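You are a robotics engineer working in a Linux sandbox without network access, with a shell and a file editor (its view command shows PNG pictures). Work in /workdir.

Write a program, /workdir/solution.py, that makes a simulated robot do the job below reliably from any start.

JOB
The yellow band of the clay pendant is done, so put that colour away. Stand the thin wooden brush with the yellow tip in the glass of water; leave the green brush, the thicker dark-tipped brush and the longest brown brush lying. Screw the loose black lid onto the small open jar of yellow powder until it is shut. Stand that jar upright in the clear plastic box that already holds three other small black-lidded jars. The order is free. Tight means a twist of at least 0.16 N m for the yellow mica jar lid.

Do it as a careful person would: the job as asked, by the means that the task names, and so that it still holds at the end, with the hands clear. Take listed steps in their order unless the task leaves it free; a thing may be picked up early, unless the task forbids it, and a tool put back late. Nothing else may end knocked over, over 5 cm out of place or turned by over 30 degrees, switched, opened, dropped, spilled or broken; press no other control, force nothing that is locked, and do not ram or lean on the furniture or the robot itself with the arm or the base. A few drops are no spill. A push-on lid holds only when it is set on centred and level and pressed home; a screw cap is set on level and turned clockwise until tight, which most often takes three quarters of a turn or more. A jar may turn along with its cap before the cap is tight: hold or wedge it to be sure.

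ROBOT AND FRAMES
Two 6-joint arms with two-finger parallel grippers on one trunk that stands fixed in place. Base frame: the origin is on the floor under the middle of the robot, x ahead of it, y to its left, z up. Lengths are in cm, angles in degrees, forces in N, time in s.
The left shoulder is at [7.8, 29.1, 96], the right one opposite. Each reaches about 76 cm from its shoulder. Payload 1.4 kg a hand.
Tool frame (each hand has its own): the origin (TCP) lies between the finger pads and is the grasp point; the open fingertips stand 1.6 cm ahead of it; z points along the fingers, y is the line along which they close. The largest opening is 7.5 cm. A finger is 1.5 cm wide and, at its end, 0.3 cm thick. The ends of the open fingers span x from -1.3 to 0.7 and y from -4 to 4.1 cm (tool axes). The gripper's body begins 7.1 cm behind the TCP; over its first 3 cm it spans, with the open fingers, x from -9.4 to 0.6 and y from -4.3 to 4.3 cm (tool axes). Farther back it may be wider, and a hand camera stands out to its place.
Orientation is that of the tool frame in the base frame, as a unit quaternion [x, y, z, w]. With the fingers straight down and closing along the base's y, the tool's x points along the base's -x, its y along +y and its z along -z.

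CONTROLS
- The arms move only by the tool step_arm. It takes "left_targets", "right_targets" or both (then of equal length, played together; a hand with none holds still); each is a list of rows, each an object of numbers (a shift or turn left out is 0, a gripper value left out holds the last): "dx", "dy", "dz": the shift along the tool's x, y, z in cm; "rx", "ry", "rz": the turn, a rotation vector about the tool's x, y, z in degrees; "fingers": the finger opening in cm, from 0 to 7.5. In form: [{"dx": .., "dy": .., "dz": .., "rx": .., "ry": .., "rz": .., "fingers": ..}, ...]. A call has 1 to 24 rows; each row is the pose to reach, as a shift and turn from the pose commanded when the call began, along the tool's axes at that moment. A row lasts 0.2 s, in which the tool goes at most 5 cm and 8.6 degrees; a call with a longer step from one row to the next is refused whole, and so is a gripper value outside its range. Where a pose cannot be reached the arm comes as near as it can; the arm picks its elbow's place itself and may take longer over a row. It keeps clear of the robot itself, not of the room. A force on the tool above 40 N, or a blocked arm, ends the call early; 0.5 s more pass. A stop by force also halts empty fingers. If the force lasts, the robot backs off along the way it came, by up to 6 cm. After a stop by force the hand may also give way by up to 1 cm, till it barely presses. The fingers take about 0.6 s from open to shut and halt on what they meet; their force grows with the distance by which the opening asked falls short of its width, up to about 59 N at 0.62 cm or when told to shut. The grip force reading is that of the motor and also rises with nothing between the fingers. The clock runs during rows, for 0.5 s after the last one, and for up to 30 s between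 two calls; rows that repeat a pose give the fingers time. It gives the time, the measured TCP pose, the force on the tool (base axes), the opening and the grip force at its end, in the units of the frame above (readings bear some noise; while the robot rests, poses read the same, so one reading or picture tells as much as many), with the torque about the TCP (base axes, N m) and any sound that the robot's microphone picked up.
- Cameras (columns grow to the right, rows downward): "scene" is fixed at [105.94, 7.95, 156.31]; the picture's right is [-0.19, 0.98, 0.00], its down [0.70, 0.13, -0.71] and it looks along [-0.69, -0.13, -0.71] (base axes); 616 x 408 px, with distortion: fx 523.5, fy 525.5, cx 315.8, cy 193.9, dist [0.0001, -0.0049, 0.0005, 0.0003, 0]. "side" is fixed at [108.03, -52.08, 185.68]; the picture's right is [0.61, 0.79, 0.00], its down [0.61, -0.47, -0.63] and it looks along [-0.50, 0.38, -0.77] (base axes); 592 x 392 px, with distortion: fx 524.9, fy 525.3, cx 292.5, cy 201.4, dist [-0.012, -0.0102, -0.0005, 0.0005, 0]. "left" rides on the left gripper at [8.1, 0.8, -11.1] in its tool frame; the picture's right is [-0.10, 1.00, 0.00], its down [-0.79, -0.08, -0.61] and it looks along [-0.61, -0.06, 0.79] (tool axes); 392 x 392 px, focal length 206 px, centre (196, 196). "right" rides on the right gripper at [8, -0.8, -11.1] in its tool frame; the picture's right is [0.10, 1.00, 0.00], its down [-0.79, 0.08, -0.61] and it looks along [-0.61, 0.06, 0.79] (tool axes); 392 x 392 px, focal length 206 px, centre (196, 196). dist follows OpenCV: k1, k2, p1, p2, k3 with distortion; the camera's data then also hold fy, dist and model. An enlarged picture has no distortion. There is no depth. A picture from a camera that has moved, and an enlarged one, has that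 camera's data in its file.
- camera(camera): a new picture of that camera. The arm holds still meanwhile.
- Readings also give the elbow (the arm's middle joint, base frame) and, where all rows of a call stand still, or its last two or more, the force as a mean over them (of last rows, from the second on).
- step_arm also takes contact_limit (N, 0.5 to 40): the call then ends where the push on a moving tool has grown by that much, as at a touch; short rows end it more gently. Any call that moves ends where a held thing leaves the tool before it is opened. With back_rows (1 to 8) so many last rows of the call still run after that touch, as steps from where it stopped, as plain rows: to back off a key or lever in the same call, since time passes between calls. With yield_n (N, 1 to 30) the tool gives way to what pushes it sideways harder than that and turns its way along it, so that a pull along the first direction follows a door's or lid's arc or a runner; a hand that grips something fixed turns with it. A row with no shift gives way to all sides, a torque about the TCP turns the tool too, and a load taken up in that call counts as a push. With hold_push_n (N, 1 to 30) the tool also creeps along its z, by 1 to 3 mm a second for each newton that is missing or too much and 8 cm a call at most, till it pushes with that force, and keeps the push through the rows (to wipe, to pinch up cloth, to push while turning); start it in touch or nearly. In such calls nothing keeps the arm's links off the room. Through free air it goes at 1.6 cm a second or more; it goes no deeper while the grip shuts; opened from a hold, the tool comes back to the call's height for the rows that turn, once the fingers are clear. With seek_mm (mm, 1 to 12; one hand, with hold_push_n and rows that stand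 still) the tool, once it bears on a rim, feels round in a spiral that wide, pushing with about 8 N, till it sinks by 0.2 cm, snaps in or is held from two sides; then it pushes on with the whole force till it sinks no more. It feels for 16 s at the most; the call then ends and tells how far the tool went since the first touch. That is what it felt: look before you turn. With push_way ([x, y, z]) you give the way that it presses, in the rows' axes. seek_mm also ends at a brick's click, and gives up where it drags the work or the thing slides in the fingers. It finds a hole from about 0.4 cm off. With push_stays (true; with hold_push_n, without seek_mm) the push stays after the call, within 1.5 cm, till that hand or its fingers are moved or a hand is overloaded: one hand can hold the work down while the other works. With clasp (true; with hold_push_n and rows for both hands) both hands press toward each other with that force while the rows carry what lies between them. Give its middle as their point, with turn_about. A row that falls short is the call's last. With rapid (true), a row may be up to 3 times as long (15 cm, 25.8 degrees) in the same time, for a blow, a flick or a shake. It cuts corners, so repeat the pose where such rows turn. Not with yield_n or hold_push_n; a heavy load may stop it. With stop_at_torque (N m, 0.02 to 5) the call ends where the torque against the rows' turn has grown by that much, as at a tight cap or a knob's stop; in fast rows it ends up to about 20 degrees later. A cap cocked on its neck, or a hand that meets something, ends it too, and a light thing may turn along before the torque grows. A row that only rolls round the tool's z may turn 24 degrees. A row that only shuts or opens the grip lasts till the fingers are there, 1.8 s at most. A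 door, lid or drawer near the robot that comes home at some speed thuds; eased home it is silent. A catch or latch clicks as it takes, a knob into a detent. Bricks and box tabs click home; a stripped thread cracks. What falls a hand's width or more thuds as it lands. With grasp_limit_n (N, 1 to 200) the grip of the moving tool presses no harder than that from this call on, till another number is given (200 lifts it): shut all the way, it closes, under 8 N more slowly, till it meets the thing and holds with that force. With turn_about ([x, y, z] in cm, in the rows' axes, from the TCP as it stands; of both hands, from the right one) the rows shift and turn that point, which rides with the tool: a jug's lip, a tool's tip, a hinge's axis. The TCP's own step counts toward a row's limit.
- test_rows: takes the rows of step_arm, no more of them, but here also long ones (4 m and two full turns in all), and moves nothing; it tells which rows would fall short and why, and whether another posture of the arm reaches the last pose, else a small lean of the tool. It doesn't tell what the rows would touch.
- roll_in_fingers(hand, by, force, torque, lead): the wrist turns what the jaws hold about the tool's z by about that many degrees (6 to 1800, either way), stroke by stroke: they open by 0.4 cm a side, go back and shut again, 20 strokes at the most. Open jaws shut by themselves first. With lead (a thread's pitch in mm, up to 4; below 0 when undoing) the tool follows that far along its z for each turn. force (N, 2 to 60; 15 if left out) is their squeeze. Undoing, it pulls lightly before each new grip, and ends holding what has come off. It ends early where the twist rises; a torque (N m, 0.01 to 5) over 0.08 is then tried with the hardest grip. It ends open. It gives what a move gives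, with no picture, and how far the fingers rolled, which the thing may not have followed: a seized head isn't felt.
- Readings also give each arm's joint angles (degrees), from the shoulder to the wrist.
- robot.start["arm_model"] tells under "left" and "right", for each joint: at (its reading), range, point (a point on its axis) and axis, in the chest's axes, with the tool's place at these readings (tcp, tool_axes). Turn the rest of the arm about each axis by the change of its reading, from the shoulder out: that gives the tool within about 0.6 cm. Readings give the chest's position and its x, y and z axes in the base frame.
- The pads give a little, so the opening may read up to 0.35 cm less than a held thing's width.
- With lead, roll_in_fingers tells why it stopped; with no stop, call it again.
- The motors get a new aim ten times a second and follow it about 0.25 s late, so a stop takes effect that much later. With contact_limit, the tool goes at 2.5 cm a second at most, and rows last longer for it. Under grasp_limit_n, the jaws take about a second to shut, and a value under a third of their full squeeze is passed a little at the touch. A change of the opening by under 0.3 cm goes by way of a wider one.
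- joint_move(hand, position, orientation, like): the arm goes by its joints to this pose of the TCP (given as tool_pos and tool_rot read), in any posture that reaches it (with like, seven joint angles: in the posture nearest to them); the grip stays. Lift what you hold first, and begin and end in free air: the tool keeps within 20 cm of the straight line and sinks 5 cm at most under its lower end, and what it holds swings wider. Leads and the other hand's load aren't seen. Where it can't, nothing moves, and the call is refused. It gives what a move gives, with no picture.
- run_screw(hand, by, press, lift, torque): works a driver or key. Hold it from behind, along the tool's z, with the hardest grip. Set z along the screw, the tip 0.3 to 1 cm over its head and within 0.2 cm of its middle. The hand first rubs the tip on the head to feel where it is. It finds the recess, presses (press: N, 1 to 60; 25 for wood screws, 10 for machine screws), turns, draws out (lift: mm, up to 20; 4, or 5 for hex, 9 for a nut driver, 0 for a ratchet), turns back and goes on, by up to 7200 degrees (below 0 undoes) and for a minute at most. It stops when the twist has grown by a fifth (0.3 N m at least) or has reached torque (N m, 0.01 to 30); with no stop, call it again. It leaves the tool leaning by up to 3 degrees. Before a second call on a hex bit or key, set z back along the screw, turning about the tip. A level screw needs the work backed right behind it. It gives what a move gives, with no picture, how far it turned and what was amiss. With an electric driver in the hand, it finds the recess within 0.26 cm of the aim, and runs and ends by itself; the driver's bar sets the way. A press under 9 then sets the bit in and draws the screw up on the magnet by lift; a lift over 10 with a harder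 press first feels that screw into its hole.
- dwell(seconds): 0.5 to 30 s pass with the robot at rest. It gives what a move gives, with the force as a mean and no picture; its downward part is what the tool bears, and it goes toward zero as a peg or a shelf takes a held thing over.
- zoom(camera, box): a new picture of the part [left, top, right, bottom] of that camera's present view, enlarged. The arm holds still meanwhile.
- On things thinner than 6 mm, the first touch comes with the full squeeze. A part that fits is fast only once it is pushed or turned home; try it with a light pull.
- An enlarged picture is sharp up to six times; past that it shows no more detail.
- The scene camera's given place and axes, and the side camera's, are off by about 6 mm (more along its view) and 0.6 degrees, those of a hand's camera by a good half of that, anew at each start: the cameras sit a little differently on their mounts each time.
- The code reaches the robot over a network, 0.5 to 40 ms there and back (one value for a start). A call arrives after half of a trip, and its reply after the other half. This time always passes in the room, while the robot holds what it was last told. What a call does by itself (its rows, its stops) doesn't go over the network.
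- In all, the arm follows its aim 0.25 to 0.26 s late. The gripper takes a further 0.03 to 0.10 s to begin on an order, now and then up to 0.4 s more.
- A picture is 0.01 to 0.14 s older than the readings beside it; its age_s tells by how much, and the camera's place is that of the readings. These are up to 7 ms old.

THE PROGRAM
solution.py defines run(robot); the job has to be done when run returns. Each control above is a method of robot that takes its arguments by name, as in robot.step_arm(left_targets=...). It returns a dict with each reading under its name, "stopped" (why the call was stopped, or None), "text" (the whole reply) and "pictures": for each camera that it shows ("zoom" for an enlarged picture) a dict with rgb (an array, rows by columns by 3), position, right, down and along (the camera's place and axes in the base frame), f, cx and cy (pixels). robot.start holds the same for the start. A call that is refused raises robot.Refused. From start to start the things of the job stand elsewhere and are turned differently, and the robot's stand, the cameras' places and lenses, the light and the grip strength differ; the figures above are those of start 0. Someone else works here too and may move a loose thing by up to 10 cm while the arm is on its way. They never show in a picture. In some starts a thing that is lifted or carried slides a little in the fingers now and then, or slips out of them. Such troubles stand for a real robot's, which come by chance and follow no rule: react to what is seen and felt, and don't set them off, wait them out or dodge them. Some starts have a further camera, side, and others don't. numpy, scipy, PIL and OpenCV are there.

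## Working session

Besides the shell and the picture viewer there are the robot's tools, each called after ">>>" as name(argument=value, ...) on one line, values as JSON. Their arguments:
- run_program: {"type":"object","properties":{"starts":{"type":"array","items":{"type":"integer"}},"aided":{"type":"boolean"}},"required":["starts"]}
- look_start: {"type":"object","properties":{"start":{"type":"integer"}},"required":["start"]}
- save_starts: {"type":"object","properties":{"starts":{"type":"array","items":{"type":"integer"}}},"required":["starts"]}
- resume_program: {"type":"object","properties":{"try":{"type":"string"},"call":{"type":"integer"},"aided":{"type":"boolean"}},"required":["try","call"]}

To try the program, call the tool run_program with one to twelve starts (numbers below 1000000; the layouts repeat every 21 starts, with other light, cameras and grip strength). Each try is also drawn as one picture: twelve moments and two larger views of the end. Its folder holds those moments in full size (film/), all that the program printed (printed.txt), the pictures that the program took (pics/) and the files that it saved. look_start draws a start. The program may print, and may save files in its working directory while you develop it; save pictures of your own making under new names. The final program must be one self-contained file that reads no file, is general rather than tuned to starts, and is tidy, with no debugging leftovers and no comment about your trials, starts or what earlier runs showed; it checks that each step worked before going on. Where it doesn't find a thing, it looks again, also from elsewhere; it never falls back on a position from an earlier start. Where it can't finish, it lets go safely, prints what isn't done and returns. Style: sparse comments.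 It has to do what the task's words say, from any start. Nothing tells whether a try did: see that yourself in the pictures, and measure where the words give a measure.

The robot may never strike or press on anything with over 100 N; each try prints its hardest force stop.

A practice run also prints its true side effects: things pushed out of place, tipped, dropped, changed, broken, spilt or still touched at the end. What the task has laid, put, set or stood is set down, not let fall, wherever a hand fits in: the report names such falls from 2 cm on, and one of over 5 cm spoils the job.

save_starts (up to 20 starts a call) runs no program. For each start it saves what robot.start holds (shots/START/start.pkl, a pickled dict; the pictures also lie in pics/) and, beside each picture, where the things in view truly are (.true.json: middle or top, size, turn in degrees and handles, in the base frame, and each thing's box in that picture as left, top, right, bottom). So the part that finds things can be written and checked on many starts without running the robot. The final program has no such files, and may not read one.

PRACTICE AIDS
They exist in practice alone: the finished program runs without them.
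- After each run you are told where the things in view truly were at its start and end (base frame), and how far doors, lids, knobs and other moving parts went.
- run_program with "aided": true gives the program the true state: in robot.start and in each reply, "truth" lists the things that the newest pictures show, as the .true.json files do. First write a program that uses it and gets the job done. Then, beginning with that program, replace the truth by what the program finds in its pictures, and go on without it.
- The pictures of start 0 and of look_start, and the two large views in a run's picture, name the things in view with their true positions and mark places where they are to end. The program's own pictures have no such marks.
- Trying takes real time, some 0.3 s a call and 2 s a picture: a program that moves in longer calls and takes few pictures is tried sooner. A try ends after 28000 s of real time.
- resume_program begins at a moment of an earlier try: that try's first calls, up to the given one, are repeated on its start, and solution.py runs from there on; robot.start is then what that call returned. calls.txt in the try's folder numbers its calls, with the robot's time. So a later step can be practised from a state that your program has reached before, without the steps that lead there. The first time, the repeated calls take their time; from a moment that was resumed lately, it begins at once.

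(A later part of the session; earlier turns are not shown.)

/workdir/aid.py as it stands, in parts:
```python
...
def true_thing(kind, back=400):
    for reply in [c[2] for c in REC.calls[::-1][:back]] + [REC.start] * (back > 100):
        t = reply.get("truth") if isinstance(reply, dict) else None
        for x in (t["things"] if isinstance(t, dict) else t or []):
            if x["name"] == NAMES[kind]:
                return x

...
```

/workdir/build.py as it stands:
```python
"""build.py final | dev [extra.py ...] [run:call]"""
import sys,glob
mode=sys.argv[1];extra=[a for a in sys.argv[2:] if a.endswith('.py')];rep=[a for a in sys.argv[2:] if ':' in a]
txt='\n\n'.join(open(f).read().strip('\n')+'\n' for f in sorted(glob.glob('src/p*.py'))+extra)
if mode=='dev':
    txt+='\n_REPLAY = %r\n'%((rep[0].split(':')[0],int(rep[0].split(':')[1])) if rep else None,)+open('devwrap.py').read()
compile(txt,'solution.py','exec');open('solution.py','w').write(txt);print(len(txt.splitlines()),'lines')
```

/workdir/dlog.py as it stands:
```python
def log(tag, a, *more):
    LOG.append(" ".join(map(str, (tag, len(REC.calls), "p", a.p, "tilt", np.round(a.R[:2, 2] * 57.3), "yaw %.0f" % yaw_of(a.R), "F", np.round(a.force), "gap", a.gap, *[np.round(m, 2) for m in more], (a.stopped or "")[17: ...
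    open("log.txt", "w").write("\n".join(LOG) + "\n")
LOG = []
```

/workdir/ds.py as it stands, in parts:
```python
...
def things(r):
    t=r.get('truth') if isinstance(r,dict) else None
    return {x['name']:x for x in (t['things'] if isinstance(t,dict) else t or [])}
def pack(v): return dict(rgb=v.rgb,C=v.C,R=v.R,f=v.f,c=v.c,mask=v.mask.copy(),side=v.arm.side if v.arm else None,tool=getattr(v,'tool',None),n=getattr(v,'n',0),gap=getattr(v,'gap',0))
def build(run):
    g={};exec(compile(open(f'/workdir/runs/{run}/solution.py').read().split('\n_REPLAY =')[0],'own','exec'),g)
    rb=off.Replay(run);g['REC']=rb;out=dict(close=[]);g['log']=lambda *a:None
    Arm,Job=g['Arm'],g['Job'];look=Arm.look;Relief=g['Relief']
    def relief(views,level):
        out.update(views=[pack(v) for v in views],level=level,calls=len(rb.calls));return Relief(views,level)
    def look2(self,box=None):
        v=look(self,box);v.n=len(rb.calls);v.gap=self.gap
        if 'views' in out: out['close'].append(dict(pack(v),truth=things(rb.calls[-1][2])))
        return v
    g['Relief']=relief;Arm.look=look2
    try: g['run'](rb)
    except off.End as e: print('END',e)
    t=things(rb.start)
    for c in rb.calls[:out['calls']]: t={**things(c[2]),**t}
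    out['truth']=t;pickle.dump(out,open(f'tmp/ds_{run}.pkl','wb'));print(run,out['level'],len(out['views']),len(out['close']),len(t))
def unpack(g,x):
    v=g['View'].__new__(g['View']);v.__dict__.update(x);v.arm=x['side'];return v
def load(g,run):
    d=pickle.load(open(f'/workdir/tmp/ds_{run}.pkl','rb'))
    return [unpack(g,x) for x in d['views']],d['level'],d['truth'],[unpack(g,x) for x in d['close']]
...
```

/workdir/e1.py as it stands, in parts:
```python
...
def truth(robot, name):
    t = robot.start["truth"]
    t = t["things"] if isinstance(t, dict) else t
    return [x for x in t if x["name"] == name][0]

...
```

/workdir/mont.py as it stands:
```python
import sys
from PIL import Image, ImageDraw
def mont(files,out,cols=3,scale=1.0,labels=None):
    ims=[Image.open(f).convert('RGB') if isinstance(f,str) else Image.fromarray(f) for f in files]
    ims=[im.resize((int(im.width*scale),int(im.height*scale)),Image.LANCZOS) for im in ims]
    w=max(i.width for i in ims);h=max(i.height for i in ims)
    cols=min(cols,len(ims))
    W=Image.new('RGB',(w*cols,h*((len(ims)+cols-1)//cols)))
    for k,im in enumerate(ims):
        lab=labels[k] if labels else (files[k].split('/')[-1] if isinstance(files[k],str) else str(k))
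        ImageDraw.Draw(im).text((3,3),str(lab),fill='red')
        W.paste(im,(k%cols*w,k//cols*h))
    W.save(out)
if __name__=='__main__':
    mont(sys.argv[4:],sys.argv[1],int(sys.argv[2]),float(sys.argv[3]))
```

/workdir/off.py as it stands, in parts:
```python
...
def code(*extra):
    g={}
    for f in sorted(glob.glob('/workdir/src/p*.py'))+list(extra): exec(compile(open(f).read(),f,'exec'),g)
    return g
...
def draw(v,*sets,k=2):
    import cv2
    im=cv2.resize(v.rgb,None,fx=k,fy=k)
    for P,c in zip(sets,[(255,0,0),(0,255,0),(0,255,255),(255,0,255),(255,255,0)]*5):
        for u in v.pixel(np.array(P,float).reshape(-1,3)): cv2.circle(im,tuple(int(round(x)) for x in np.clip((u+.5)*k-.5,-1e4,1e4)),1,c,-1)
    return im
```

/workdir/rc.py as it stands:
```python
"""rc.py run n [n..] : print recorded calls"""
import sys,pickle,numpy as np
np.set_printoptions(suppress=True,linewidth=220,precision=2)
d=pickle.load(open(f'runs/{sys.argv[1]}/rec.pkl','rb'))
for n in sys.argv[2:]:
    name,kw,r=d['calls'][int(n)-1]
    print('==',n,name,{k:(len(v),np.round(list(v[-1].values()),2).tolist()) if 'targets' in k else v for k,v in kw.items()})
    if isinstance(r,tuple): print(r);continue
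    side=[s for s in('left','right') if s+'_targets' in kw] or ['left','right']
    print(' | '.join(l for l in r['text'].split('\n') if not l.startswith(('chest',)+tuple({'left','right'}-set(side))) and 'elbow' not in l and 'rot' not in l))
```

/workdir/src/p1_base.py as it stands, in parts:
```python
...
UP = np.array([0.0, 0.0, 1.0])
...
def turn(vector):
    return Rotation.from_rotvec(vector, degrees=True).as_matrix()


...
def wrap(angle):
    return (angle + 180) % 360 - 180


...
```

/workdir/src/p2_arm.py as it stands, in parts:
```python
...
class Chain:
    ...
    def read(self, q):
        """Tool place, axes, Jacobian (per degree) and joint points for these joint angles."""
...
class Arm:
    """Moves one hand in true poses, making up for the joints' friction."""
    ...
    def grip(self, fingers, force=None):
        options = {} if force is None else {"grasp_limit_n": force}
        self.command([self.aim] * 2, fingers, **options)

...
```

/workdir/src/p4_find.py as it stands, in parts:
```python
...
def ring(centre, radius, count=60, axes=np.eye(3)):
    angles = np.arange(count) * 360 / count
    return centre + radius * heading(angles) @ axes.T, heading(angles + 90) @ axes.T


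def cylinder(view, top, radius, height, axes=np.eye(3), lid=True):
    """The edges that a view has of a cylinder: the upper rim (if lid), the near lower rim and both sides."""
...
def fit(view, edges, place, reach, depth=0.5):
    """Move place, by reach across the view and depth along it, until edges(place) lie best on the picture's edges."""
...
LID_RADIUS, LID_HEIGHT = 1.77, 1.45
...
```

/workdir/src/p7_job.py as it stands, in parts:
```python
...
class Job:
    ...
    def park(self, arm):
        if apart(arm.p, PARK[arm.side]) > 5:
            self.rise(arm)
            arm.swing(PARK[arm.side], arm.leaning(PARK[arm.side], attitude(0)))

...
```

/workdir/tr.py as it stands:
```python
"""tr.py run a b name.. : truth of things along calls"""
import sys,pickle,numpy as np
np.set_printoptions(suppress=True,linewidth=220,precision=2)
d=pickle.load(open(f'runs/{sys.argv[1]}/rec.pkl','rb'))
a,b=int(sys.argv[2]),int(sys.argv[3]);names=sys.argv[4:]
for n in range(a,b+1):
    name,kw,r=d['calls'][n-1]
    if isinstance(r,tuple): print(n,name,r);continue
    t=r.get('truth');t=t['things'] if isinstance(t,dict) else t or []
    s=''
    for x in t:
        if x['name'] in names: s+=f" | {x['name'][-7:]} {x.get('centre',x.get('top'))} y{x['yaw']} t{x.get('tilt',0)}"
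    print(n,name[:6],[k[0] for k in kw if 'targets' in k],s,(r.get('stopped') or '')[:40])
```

```bash
cd /workdir && cat > e6.py <<'EOF'
def state(tag, arm):
    a, b = true_thing("jar", 1), true_thing("lid", 1)
    print(tag, len(REC.calls), "d %.2f" % np.linalg.norm(np.array(a["centre"]) - b["centre"]), "rel", wrap(b["yaw"] - a["yaw"]), "tilts", a["tilt"], b["tilt"], "F", np.round(arm.force), (arm.stopped or "")[:20], [l for l in REC.calls[-1][2]["text"].split("\n") if "sound" in l or "click" in l])

_screw = Arm.screw
def screw(self, *a, **k):
    went = _screw(self, *a, **k)
    if len(REC.calls) == 86:
        job = JOB[0]; left, right, hold = job.left, job.right, job.hold
        state("stop", left)
        for n in range(2):
            _screw(left, left.p, left.R, hold.place, -25, step=3.0); state("back", left)
        right.grip(5.5); state("open", left)
        _screw(left, left.p, left.R, hold.place, 90); right.grip(0, 200); state("regrip", left)
        for n in range(3):
            _screw(left, left.p, left.R, hold.place, -30, step=3.0); state("back", left)
        w = _screw(left, left.p, left.R, hold.place, 90, step=3.0, stop_at_torque=0.3); state("fwd %.0f" % w, left)
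        right.grip(5.5); _screw(left, left.p, left.R, hold.place, -w); right.grip(0, 200)
        w = _screw(left, left.p, left.R, hold.place, 90, step=3.0, stop_at_torque=0.3); state("fwd %.0f" % w, left)
        raise KeyboardInterrupt
    return went
Arm.screw = screw
JOB = []
_init = Job.__init__
def init(self, robot):
    _init(self, robot); JOB.append(self)
Job.__init__ = init
Job.park = (lambda park: lambda self, arm: None if len(REC.calls) > 86 else park(self, arm))(Job.park)
_run0 = run
def run(robot):
    try:
        _run0(robot)
    except KeyboardInterrupt:
        pass
EOF
python3 build.py dev dlog.py aid.py e6.py 027_start3:86
```

```text
1573 lines
```

>>> resume_program(try="027_start3", call=86, aided=true)

```text
start 3: the program ran to its end; ended at 171 s after 17 calls; force stops 0; side effects: jar yellow tipped; brush short was pushed out of place; jar yellow/cap is still touched; jar yellow was dropped, not set down; yellow mica jar was let fall 20 cm into its place; picture: runs/028_start3/film.png
truly, at the start (base frame, cm): round paint brush middle [36.2, 16.5, 80.4], turned 92.0 degrees; water cup top [39.5, 3.1, 80.7], turned -90.0 degrees; yellow mica jar middle [46.1, 15.5, 81.8], turned 161.0 degrees; clear pigment box top [63.9, -15.6, 80.1], turned -116.0 degrees; short paint brush middle [39.2, 14.5, 80.4], turned -79.0 degrees; thin paint brush middle [42.4, 16.7, 80.4], turned -69.0 degrees; paper scrap middle [43.7, 26.5, 80.3], its own corners [[37.3, 29.0, 80.7], [43.1, 19.7, 81.3], [50.2, 23.9, 80.8], [44.3, 33.4, 80.4]], 100% lying open; oval clay pendant middle [45.0, 27.3, 80.3], turned -60.0 degrees; brush water glass middle [39.5, 3.2, 83.9], turned -90.0 degrees; yellow mica jar lid middle [43.0, 9.0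, 80.8], turned -90.0 degrees; silicone mat middle [48.5, 17.3, 80.1], turned -90.0 degrees; needle tool middle [51.8, 18.8, 80.5], turned -32.0 degrees; purple mica jar lid middle [50.3, 34.9, 83.0], turned 92.0 degrees; order form middle [37.1, -23.2, 80.0], its own corners [[30.6, -9.0, 80.1], [29.6, -36.9, 80.0], [43.6, -37.4, 80.0], [44.6, -9.5, 80.0]], 100% lying open; long paint brush middle [44.9, -0.8, 80.5], turned -7.0 degrees; purple mica jar middle [50.3, 34.9, 81.8], turned 92.0 degrees
truly, at the end (base frame, cm): round paint brush middle [36.0, 16.5, 80.4], turned 95.0 degrees; water cup top [39.5, 3.1, 80.6], turned -90.0 degrees; yellow mica jar middle [41.4, 14.3, 81.9], turned -157.0 degrees; clear pigment box top [63.9, -15.6, 80.1], turned -116.0 degrees; yellow mica jar lid middle [42.0, 12.3, 104.6], turned -134.0 degrees; brush water glass middle [39.5, 3.1, 83.9], turned -90.0 degrees; glitter pot lid middle [47.9, 2.9, 80.9], turned -70.0 degrees; green mica jar lid middle [55.0, 2.1, 83.0], turned 35.0 degrees; glitter pot middle [47.9, 2.9, 80.6], turned -70.0 degrees; long paint brush middle [44.9, -0.8, 80.5], turned -7.0 degrees; short paint brush middle [38.7, 14.4, 80.4], turned -75.0 degrees; thin paint brush middle [42.4, 16.7, 80.4], turned -69.0 degrees; bead pot lid middle [52.2, 11.6, 81.2], turned 67.0 degrees; green mica jar middle [55.0, 2.1, 81.8], turned 35.0 degrees; silicone mat middle [48.5, 17.4, 80.1], turned -90.0 degrees; bead pot middle [52.2, 11.6, 80.7], turned 67.0 degrees
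stop 86 d 1.45 rel 0.0 tilts 33 33 F [4. 0. 2.] stopped in row 3 (le []
back 87 d 1.58 rel 61.0 tilts 35 34 F [ 6. -1.  4.]  []
back 88 d 1.59 rel 110.0 tilts 34 36 F [-0.  0.  1.]  []
open 89 d 21.68 rel 132.0 tilts 90 36 F [-0.  0.  1.]  []
regrip 91 d 21.46 rel 34.0 tilts 90 34 F [ 2. -0.  2.]  []
back 92 d 21.84 rel 65.0 tilts 90 35 F [-0. -1.  1.]  []
back 93 d 22.60 rel 101.0 tilts 90 38 F [ 0. -2.  1.]  []
back 94 d 23.14 rel 126.0 tilts 90 42 F [-4. -0. -4.]  []
fwd 9 95 d 22.93 rel 118.0 tilts 90 41 F [0. 0. 0.] stopped in row 7 (le []
fwd 90 100 d 22.80 rel 23.0 tilts 90 37 F [-5.  0. -4.]  []
calls 103
```

```bash
cd /workdir && python3 rc.py 028_start3 86 87 88 | cut -c1-420; python3 tr.py 028_start3 85 89 "yellow mica jar lid" "yellow mica jar"; cat runs/028_start3/calls.txt | sed -n 84,90p | cut -c1-200
```

```text
== 86 step_arm {'left_targets': (24, [0.22, -0.39, 0.19, 0.48, 0.1, 72.39]), 'stop_at_torque': 0.3}
time_s: 117.5 | left_tool_pos: [43.74, 14.64, 103.59] | left_force: [4.5, 0.3, 2.1] | left_wrist_torque: [-0.03, 0.02, -0.01] | left_finger_gap: 3.43 | left_grip_force: 50.7 | left_joint angles: [4.0, 26.3, 0.0, 71.1, 75.6, 54.3, 57.6] | left joints allow a turn about the tool's z of: [180.0, -60.0] | stopped in row 3 (left hand): the torque grew by the amount asked; the commanded pose is now the measured one
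== 87 step_arm {'left_targets': (9, [0.17, -0.03, -0.51, 0.68, -0.34, -24.99])}
time_s: 132.3 | left_tool_pos: [42.98, 14.3, 104.08] | left_force: [6.2, -1.1, 3.6] | left_wrist_torque: [0.23, 0.24, -0.2] | left_finger_gap: 3.43 | left_grip_force: 51.6 | left_joint angles: [3.6, 21.3, 0.0, 78.7, 74.5, 53.8, 81.7] | left joints allow a turn about the tool's z of: [210.0, -30.0]
== 88 step_arm {'left_targets': (9, [0.81, 0.28, -0.18, -0.32, 0.57, -24.56])}
time_s: 134.7 | left_tool_pos: [42.42, 13.83, 104.71] | left_force: [-0.4, 0.3, 1.0] | left_wrist_torque: [0.15, 0.2, -0.33] | left_finger_gap: 3.43 | left_grip_force: 50.7 | left_joint angles: [4.2, 16.0, 0.0, 85.1, 73.1, 52.7, 106.1] | left joints allow a turn about the tool's z of: [230.0, -10.0]
85 step_a ['r']  | ica jar [43.7, 13.5, 101.3] y-74.0 t34 | jar lid [43.8, 14.3, 102.5] y-74.0 t33 
86 step_a ['l']  | ica jar [43.9, 13.5, 101.4] y-75.0 t33 | jar lid [44.0, 14.3, 102.6] y-75.0 t33 stopped in row 3 (left hand): the torque
87 step_a ['l']  | ica jar [43.3, 12.9, 101.7] y-109.0 t35 | jar lid [43.2, 13.8, 103.0] y-48.0 t34 
88 step_a ['l']  | ica jar [42.9, 12.4, 102.2] y-136.0 t34 | jar lid [42.7, 13.3, 103.5] y-26.0 t36 
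89 step_a ['r']  | ica jar [41.4, 14.3, 81.9] y-157.0 t90 | jar lid [43.0, 13.4, 103.5] y-25.0 t36 
84 110.8 s step_arm
85 116.5 s step_arm
86 117.5 s step_arm
87 132.3 s step_arm
88 134.7 s step_arm
89 135.8 s step_arm
90 138.9 s step_arm
```

```bash
cd /workdir && python3 - <<'EOF'
import pickle,numpy as np
from mont import mont
import off,ds
g=off.code()
ims=[];lab=[]
for r in ('027_start3','027_start5','027_start1'):
    views,level,T,close=ds.load(g,r)
    v=close[2];ims.append((np.clip(v.rgb/255*1.6,0,1)**0.8*255).astype(np.uint8));lab.append(f'{r} {v.n}')
mont(ims,'tmp/m.png',3,1.3,lab)
EOF
python3 rc.py 027_start3 79 80 82 85 87 | cut -c1-400; python3 - <<'EOF'
import pickle
for run,ns in (('027_start3',(80,81,85,86)),('028_start3',(87,88)),('027_start1',(70,71,72,84,85,90))):
    d=pickle.load(open(f'/workdir/runs/{run}/rec.pkl','rb'))
    for n in ns:
        r=d['calls'][n-1][2];print(run,n,r['right_tool_pos'],r['right_force'],r['right_wrist_torque'],r['right_finger_gap'],r['right_joint angles'][4:],'L',r['left_wrist_torque'],r['left_finger_gap'])
EOF
```

```text
== 79 step_arm {'right_targets': (9, [0.16, 0.15, 4.53, 0.02, -0.33, 0.32])}
time_s: 102.3 | right_tool_pos: [41.68, 13.78, 102.44] | right_force: [-3.1, -2.6, 1.0] | right_wrist_torque: [0.04, 0.0, 0.05] | right_finger_gap: 6.51 | right_grip_force: 0.0 | right_joint angles: [37.3, 31.6, 0.0, 104.9, -52.8, 37.4, 0.4] | right joints allow a turn about the tool's z of: [110.0, -110.0]
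== 80 step_arm {'right_targets': (2, [0.0, 0.0, 0.0, 0.0, 0.0, 0.0, 0.0]), 'grasp_limit_n': 200}
time_s: 103.4 | right_tool_pos: [41.69, 13.9, 102.35] | right_force: [-2.6, -2.5, 1.7] | right_mean force: [-2.69, -3.31, 1.22] | right_wrist_torque: [-0.09, 0.11, 0.11] | right_finger_gap: 3.43 | right_grip_force: 50.5 | right_joint angles: [37.4, 31.7, 0.0, 104.6, -52.2, 37.6, 0.4] | right joints allow a turn about the tool's z of: [110.0, -110.0]
== 82 step_arm {'right_targets': (2, [0.0, 0.0, 0.0, 0.0, 0.0, 0.0, 5.5])}
time_s: 108.3 | right_tool_pos: [41.92, 14.0, 102.59] | right_force: [1.3, 0.6, 0.9] | right_mean force: [1.63, 0.77, 0.19] | right_wrist_torque: [-0.04, -0.01, 0.02] | right_finger_gap: 5.53 | right_grip_force: 0.0 | right_joint angles: [37.5, 31.6, 0.0, 104.6, -52.7, 38.6, 0.2] | right joints allow a turn about the tool's z of: [110.0, -110.0]
== 85 step_arm {'right_targets': (2, [0.0, 0.0, 0.0, 0.0, 0.0, 0.0, 0.0]), 'grasp_limit_n': 200}
time_s: 116.5 | right_tool_pos: [41.79, 13.98, 102.56] | right_force: [-2.0, -1.2, 0.2] | right_mean force: [-1.3, -1.09, -0.08] | right_wrist_torque: [-0.04, -0.11, 0.02] | right_finger_gap: 3.81 | right_grip_force: 50.8 | right_joint angles: [37.5, 31.6, 0.0, 104.6, -52.6, 38.1, 0.2] | right joints allow a turn about the tool's z of: [110.0, -110.0]
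== 87 step_arm {'right_targets': (2, [0.0, 0.0, 0.0, 0.0, 0.0, 0.0, 6.0])}
time_s: 118.7 | right_tool_pos: [41.91, 13.97, 102.63] | right_force: [-0.5, -0.9, 0.6] | right_mean force: [-0.34, -0.02, 0.46] | right_wrist_torque: [-0.04, 0.0, -0.05] | right_finger_gap: 5.98 | right_grip_force: 0.1 | right_joint angles: [37.5, 31.6, 0.0, 104.6, -52.9, 38.4, 0.1] | right joints allow a turn about the tool's z of: [110.0, -110.0]
027_start3 80 [41.69, 13.9, 102.35] [-2.6, -2.5, 1.7] [-0.09, 0.11, 0.11] 3.43 [-52.2, 37.6, 0.4] L [0.01, -0.08, 0.03] 3.46
027_start3 81 [41.95, 13.98, 102.61] [0.6, -0.2, 0.0] [0.0, -0.04, 0.02] 3.43 [-52.7, 38.6, 0.2] L [-0.05, 0.02, -0.07] 3.46
027_start3 85 [41.79, 13.98, 102.56] [-2.0, -1.2, 0.2] [-0.04, -0.11, 0.02] 3.81 [-52.6, 38.1, 0.2] L [-0.04, 0.03, -0.1] 3.43
027_start3 86 [41.97, 14.0, 102.65] [0.8, 0.1, -1.3] [0.02, -0.04, -0.06] 3.81 [-52.8, 38.6, -0.3] L [-0.03, 0.02, -0.01] 3.43
028_start3 87 [41.43, 14.03, 102.41] [0.3, -0.3, -1.2] [-0.1, -0.33, 0.22] 3.64 [-52.4, 37.0, -0.8] L [0.23, 0.24, -0.2] 3.43
028_start3 88 [41.05, 14.13, 102.42] [0.6, 0.7, -1.2] [-0.09, -0.28, 0.39] 3.53 [-52.5, 36.0, -1.2] L [0.15, 0.2, -0.33] 3.43
027_start1 70 [42.49, 7.27, 97.79] [-1.4, -1.2, 0.1] [0.13, -0.02, 0.03] 3.36 [-61.5, 27.4, -1.1] L [0.0, -0.04, -0.03] 3.42
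027_start1 71 [42.52, 7.34, 97.6] [-1.2, -2.4, 0.9] [0.19, 0.08, -0.01] 3.36 [-60.7, 27.9, -1.1] L [-0.28, 0.08, 0.06] 3.42
027_start1 72 [42.55, 7.35, 97.66] [-1.2, -0.4, 0.7] [0.27, 0.08, -0.02] 3.36 [-61.0, 27.9, -1.1] L [-0.32, 0.11, 0.06] 3.42
027_start1 84 [42.58, 7.39, 97.64] [-1.7, -0.9, 0.9] [-0.02, 0.03, -0.15] 3.33 [-61.0, 28.0, -1.2] L [-0.09, 0.12, 0.23] 3.42
027_start1 85 [42.77, 7.42, 97.67] [0.8, 1.3, -1.0] [-0.01, -0.09, 0.02] 3.33 [-61.0, 28.6, -2.1] L [0.06, -0.09, 0.04] 3.42
027_start1 90 [42.82, 7.52, 97.81] [0.0, 0.8, -0.9] [-0.02, -0.13, -0.02] 3.39 [-61.6, 29.0, -1.9] L [0.12, 0.02, -0.06] 3.42
```

View /workdir/tmp/m.png

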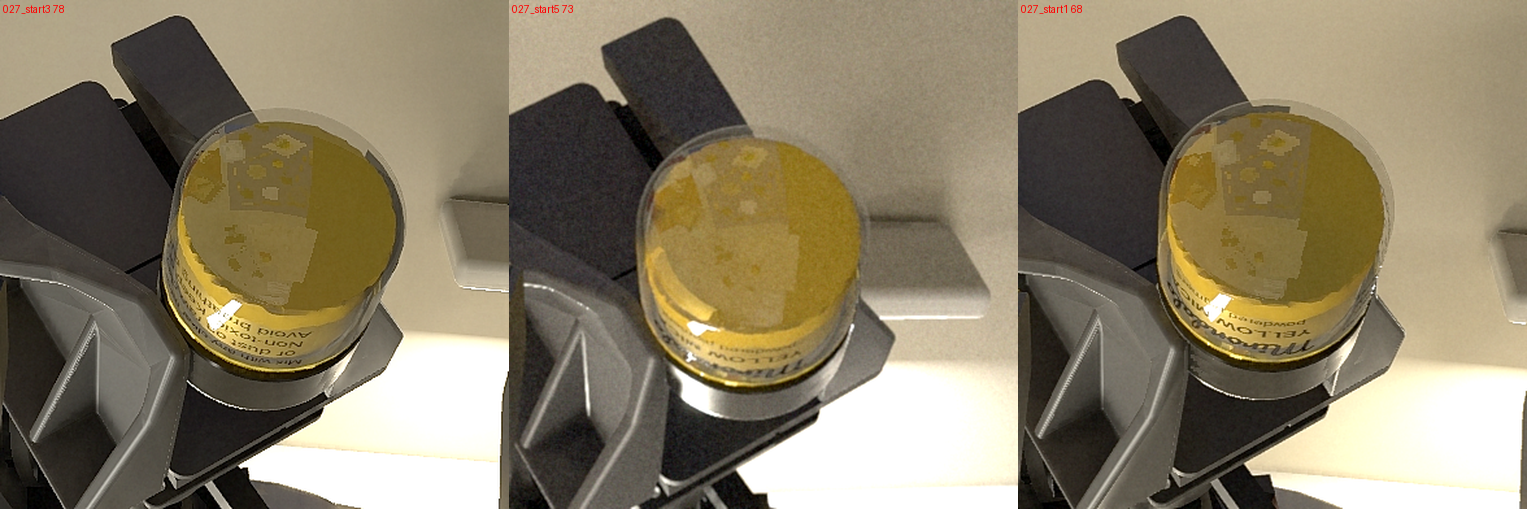

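```bash
cd /workdir
python3 - <<'EOF'
s=open('/workdir/ds.py').read()
s=s.replace("    g['Relief']=relief;Arm.look=look2\n","""    olook=g['Overhead'].look;out['scene']=[]
    def olook2(self,*a,**k):
        v=olook(self,*a,**k);v.n=len(rb.calls)
        if 'views' in out: out['scene'].append(dict(pack(v),truth=things(rb.calls[-1][2])))
        return v
    init=Job.__init__
    def init2(self,r): init(self,r);J.append(self)
    J=[];Job.__init__=init2;g['Overhead'].look=olook2
    g['Relief']=relief;Arm.look=look2
""")
s=s.replace("out['close'].append(dict(pack(v),truth=things(rb.calls[-1][2])))","out['close'].append(dict(pack(v),truth=things(rb.calls[-1][2]),held=(J[0].hold.place,J[0].hold.arm.R,J[0].hold.point) if J[0].hold else None))")
s=s.replace("def load(g,run):","def scenes(g,run): return [unpack(g,x) for x in pickle.load(open(f'/workdir/tmp/ds_{run}.pkl','rb'))['scene']]\ndef load(g,run):")
open('/workdir/ds.py','w').write(s)
EOF
python3 ds.py >/dev/null 2>&1
cat > t6.py <<'EOF'
import off,ds,numpy as np,cv2,sys,time
from mont import mont
g=off.code();globals().update({k:v for k,v in g.items() if not k.startswith('__')})
ims=[]
D=[ds.load(g,run) for run in ds.RUNS]
for r in (1.5,1.55,1.6):
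  rows=[]
  for views,level,T,close in D:
    v=[v for v in close if v.side=='right' and v.held is not None and v.f>300][0]
    lid,R,pt=v.held;ax=-R[:,2]
    e=lambda v,t:cylinder(v,t,r,1.3,R)
    p0=lid-3.6*ax
    q,s=fit(v,e,p0,0.9,1.2)
    tj=np.array(v.truth['yellow mica jar']['centre'])
    rows.append([*(q-p0),(q-p0)@ax,s,(q-tj)@ax,(lid-tj)@ax])
    if r==1.55: ims.append(off.draw(v,e(v,q)[0],k=1))
  rows=np.array(rows);print(r,rows.mean(0),rows.std(0))
  if r==1.55: print(rows)
mont(ims,'tmp/m.png',5,0.8)
EOF
python3 t6.py
```

```text
1.5 [ 0.27 -0.74 -0.37 -0.74  0.51 -2.34  2.  ] [0.26 0.14 0.17 0.18 0.03 0.21 0.13]
1.55 [ 0.32 -0.74 -0.39 -0.76  0.51 -2.37  2.  ] [0.29 0.25 0.14 0.22 0.02 0.25 0.13]
[[ 0.22 -0.89 -0.57 -0.98  0.51 -2.59  1.99]
 [ 0.12 -0.23 -0.32 -0.39  0.52 -1.91  2.08]
 [ 0.75 -0.62 -0.22 -0.61  0.48 -2.32  1.89]
 [-0.25 -1.14 -0.56 -1.11  0.51 -2.75  1.96]
 [ 0.18 -0.46 -0.28 -0.49  0.55 -2.09  2.  ]
 [ 0.56 -0.89 -0.25 -0.76  0.5  -2.63  1.74]
 [ 0.3  -0.84 -0.53 -0.92  0.53 -2.34  2.18]
 [ 0.31 -0.78 -0.51 -0.86  0.48 -2.46  2.  ]
 [ 0.69 -0.84 -0.26 -0.76  0.48 -2.22  2.14]]
1.6 [ 0.3  -0.78 -0.27 -0.68  0.53 -2.29  2.  ] [0.27 0.31 0.18 0.27 0.03 0.29 0.13]
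```

View /workdir/tmp/m.png

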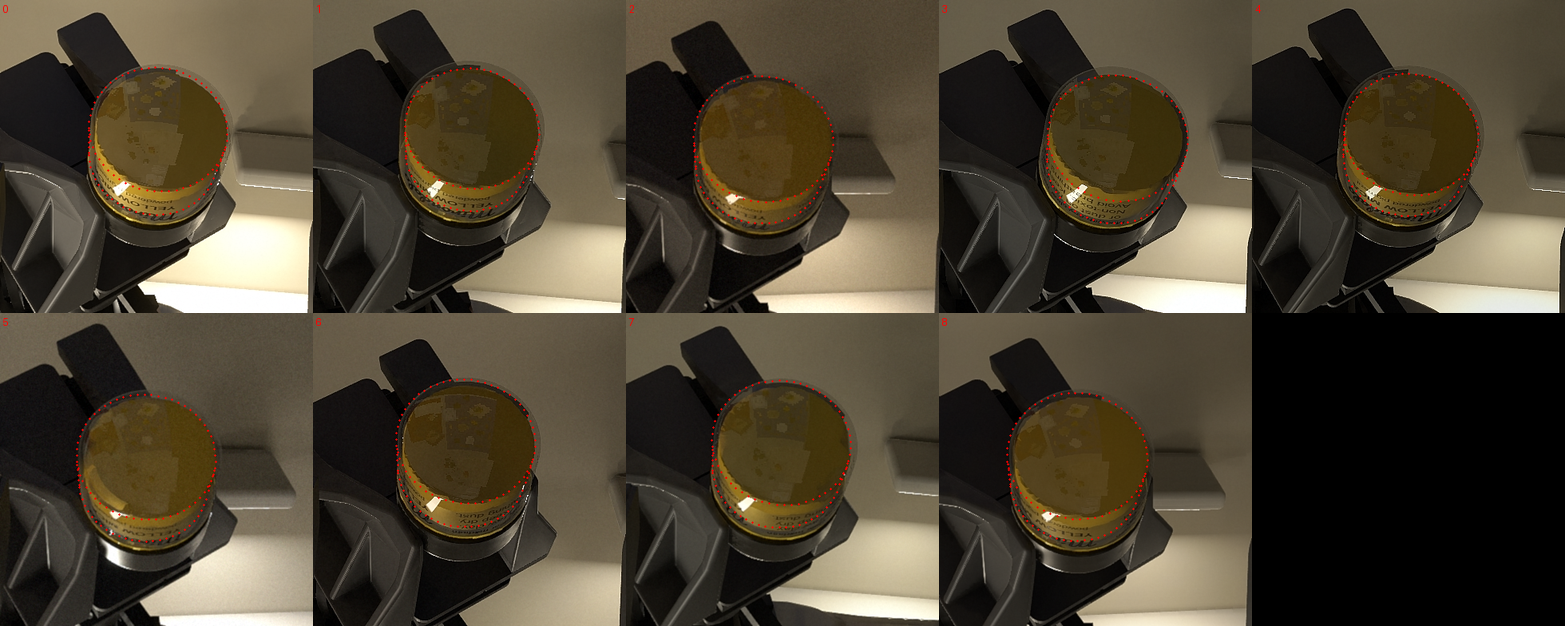

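```bash
cd /workdir && cat > t6.py <<'EOF'
import off,ds,numpy as np,cv2,sys,time
from mont import mont
g=off.code();globals().update({k:v for k,v in g.items() if not k.startswith('__')})
ims=[]
def edges(v,top,axes,bev):
    a=cylinder(v,top-bev*axes[:,2],LID_RADIUS,LID_HEIGHT-bev,axes)
    return a
for run in ds.RUNS:
    views,level,T,close=ds.load(g,run)
    v=[v for v in close if v.side=='left' and v.held is not None and v.f>300][0]
    lid,R,pt=v.held;out=''
    for bev in (0,0.12):
        res=[]
        for a in range(-10,11,1):
            ax=turn(a*R[:,1])
            q,s=fit(v,lambda v,t:edges(v,t,ax,bev),lid,0.4,0.4);res.append((s,a,q))
        s,a,q=max(res,key=lambda x:x[0]);out+=f' | {a} {s:.2f} (0: {res[10][0]:.2f}) {R.T@(q-v.tool[0])}'
    print(run,v.truth['yellow mica jar lid']['tilt'],out)
    v2=off.draw(v,edges(v,q,turn(a*R[:,1]),bev)[0],k=2);ims.append(np.uint8((v2[250:750,150:650]/255)**0.6*255))
mont(ims[:6],'tmp/m.png',3,1)
EOF
python3 t6.py
```

```text
026_start0 1  | 7 0.70 (0: 0.67) [0.27 0.01 0.04] | 1 0.68 (0: 0.68) [ 0.4   0.02 -0.09]
027_start1 0  | 6 0.75 (0: 0.69) [0.14 0.   0.04] | 6 0.72 (0: 0.72) [ 0.29  0.02 -0.25]
027_start2 1  | 7 0.74 (0: 0.70) [0.07 0.05 0.2 ] | 6 0.72 (0: 0.70) [ 0.18  0.05 -0.05]
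027_start3 4  | 3 0.70 (0: 0.63) [0.16 0.06 0.  ] | 5 0.70 (0: 0.65) [ 0.28  0.07 -0.31]
027_start4 1  | 5 0.75 (0: 0.70) [ 0.18 -0.01  0.12] | 6 0.74 (0: 0.70) [ 0.26 -0.   -0.14]
027_start5 2  | 5 0.74 (0: 0.67) [ 0.3  -0.04 -0.06] | 5 0.70 (0: 0.67) [ 0.29 -0.04 -0.14]
027_start6 1  | 4 0.73 (0: 0.68) [ 0.07 -0.02  0.25] | 6 0.71 (0: 0.70) [ 0.22  0.02 -0.12]
027_start7 1  | 7 0.74 (0: 0.70) [0.09 0.03 0.03] | 6 0.71 (0: 0.70) [ 0.22  0.04 -0.2 ]
027_start9 1  | 4 0.76 (0: 0.71) [0.02 0.07 0.22] | 5 0.75 (0: 0.71) [ 0.11  0.08 -0.04]
```

View /workdir/tmp/m.png

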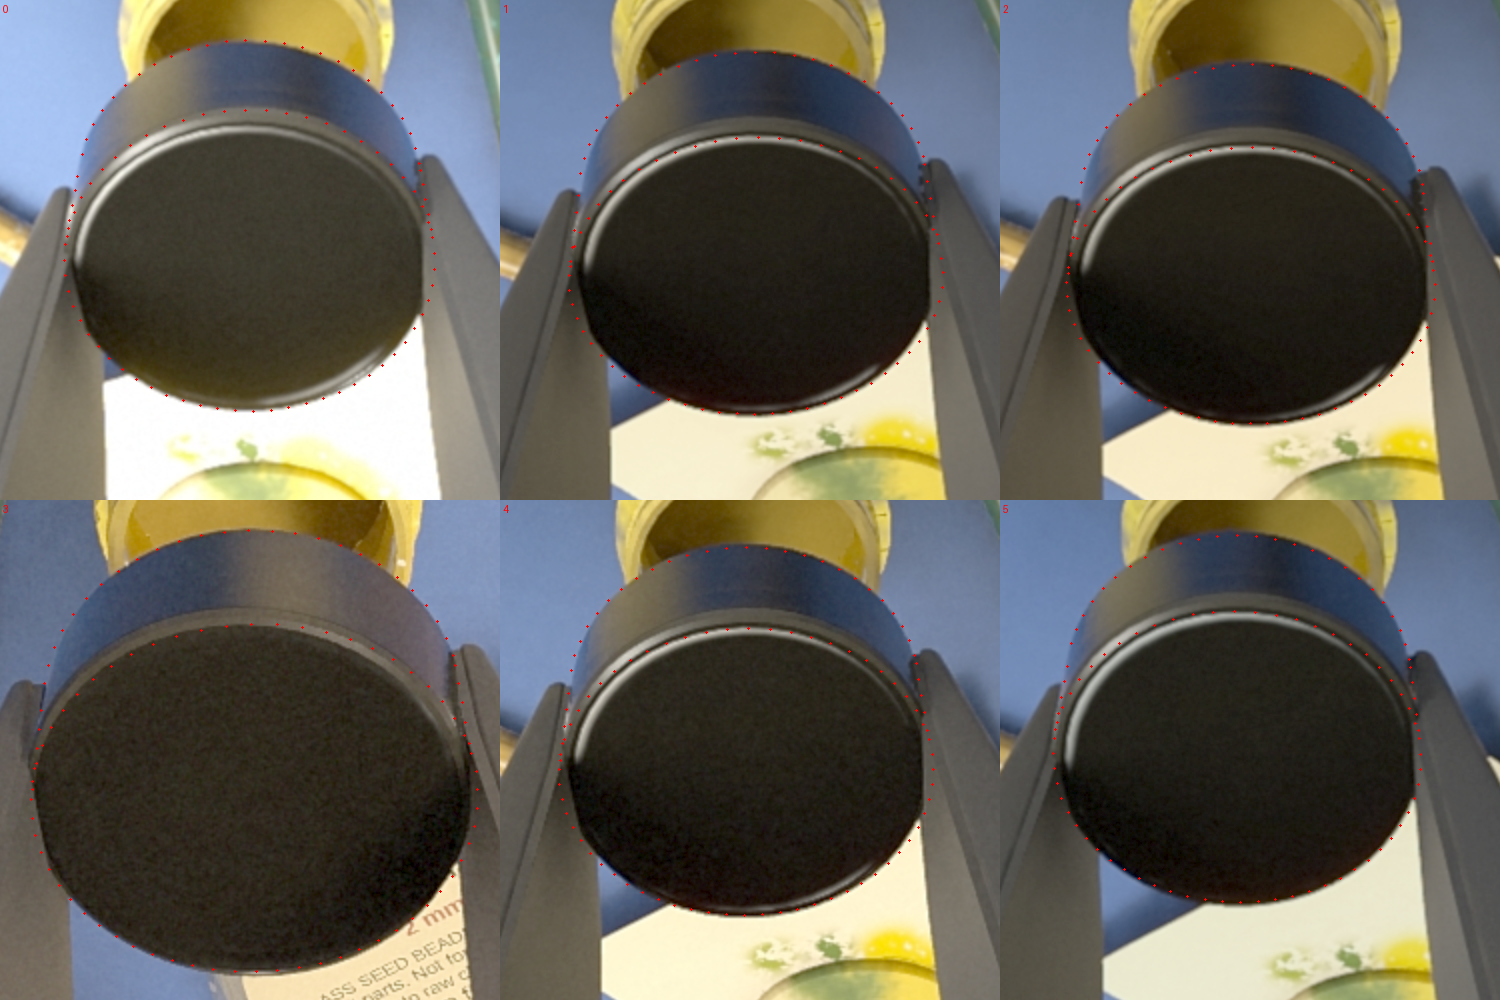

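```bash
cd /workdir && cat > t6.py <<'EOF'
import off,ds,numpy as np,cv2,sys,time,itertools
from mont import mont
g=off.code();globals().update({k:v for k,v in g.items() if not k.startswith('__')})
def edges(v,top,axes,rt,bev,h):
    parts=[ring(top,rt,60,axes),cylinder(v,top-bev*axes[:,2],LID_RADIUS,h-bev,axes,lid=False)]
    return [np.concatenate(p) for p in zip(*parts)]
D=[]
for run in ds.RUNS:
    views,level,T,close=ds.load(g,run)
    v=[v for v in close if v.side=='left' and v.held is not None and v.f>300][0];D.append(v)
for rt,h in itertools.product((1.6,1.64,1.68,1.72),(1.42,1.5)):
    out=[];S=[];Z=[]
    for v in D:
        lid,R,pt=v.held;res=[]
        for a in range(-8,9,2):
            ax=turn(a*R[:,1])
            q,s=fit(v,lambda v,t:edges(v,t,ax,rt,0.15,h),lid,0.3,0.4);res.append((s,a,q))
        s,a,q=max(res,key=lambda x:x[0]);out.append(a);S.append(res[4][0]);Z.append(R.T@(res[4][2]-v.tool[0]))
    print(rt,h,out,np.mean(S).round(3),np.mean(Z,0))
EOF
python3 t6.py
```

```text
1.6 1.42 [0, 0, 0, -2, 0, 0, 0, 0, 0] 0.727 [ 0.33  0.04 -0.19]
1.6 1.5 [0, 0, 0, -4, 0, -2, 0, 0, 0] 0.74 [ 0.3   0.03 -0.16]
1.64 1.42 [2, 2, 2, -2, 2, -2, 0, 2, 0] 0.724 [ 0.32  0.03 -0.12]
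1.64 1.5 [2, 2, 2, -2, 2, 2, 2, 2, -2] 0.731 [ 0.22  0.01 -0.03]
1.68 1.42 [4, 4, 4, 0, 2, 0, 4, 4, 0] 0.723 [ 0.26  0.01 -0.02]
1.68 1.5 [2, 2, 0, 0, 4, 2, 0, 4, 0] 0.733 [0.2  0.02 0.06]
1.72 1.42 [6, 6, 6, 2, 6, 6, 6, 6, 2] 0.718 [0.21 0.01 0.1 ]
1.72 1.5 [4, 4, 4, 0, 4, 4, 4, 4, 4] 0.722 [0.16 0.01 0.15]
```

```bash
cd /workdir && cat > t6.py <<'EOF'
import off,ds,numpy as np,cv2,sys,time,itertools
from mont import mont
g=off.code();globals().update({k:v for k,v in g.items() if not k.startswith('__')})
def edges(v,top,axes,r,rt,bev,h):
    parts=[ring(top,rt,60,axes),cylinder(v,top-bev*axes[:,2],r,h-bev,axes,lid=False)]
    return [np.concatenate(p) for p in zip(*parts)]
D={'hover':[],'held':[],'closed':[]}
for run in ds.RUNS:
    views,level,T,close=ds.load(g,run)
    for v in close:
        if v.f<300 or 'yellow mica jar lid' not in v.truth: continue
        v.L=np.array(v.truth['yellow mica jar lid']['centre'])+0.73*UP
        if v.L[2]<82: D['hover'].append(v)
        elif v.L[2]<84.5: D['closed'].append(v)
        elif v.L[2]<92: D['held'].append(v)
ims=[]
for r,rt,bev,h in [(1.77,1.77,0,1.45),(1.77,1.6,.15,1.5),(1.8,1.65,.15,1.5),(1.8,1.68,.12,1.45),(1.8,1.72,.1,1.45),(1.76,1.68,.1,1.45),(1.76,1.72,.1,1.45),(1.8,1.65,.15,1.55)]:
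    s=f'{r} {rt} {bev} {h}'
    for k,vs in D.items():
        R=[fit(v,lambda v,t:edges(v,t,np.eye(3),r,rt,bev,h),v.L,0.7,0.8) for v in vs]
        E=np.array([q-v.L for (q,_),v in zip(R,vs)])
        s+=f' | {k} {np.mean([x[1] for x in R]):.3f} z {E[:,2].mean():.2f}±{E[:,2].std():.2f}'
        if (r,rt,h)==(1.8,1.65,1.5): ims+=[np.uint8((off.draw(vs[i],edges(vs[i],R[i][0],np.eye(3),r,rt,bev,h)[0],k=2)[100:750,50:700]/255)**0.6*255) for i in (2,3)]
    print(s)
mont(ims,'tmp/m.png',3,0.8)
EOF
python3 t6.py
```

```text
1.77 1.77 0 1.45 | hover 0.512 z -0.18±0.18 | held 0.686 z -0.17±0.13 | closed 0.676 z -0.05±0.14
1.77 1.6 0.15 1.5 | hover 0.495 z 0.46±0.10 | held 0.752 z 0.27±0.11 | closed 0.541 z 0.17±0.19
1.8 1.65 0.15 1.5 | hover 0.522 z 0.11±0.12 | held 0.749 z -0.01±0.12 | closed 0.580 z -0.00±0.16
1.8 1.68 0.12 1.45 | hover 0.536 z -0.02±0.11 | held 0.745 z -0.03±0.11 | closed 0.629 z 0.04±0.16
1.8 1.72 0.1 1.45 | hover 0.537 z -0.14±0.13 | held 0.725 z -0.14±0.10 | closed 0.664 z -0.00±0.14
1.76 1.68 0.1 1.45 | hover 0.543 z 0.17±0.11 | held 0.729 z 0.11±0.11 | closed 0.647 z 0.10±0.15
1.76 1.72 0.1 1.45 | hover 0.517 z -0.05±0.09 | held 0.720 z -0.05±0.10 | closed 0.675 z 0.07±0.15
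1.8 1.65 0.15 1.55 | hover 0.516 z 0.10±0.11 | held 0.754 z -0.04±0.10 | closed 0.549 z 0.03±0.19
```

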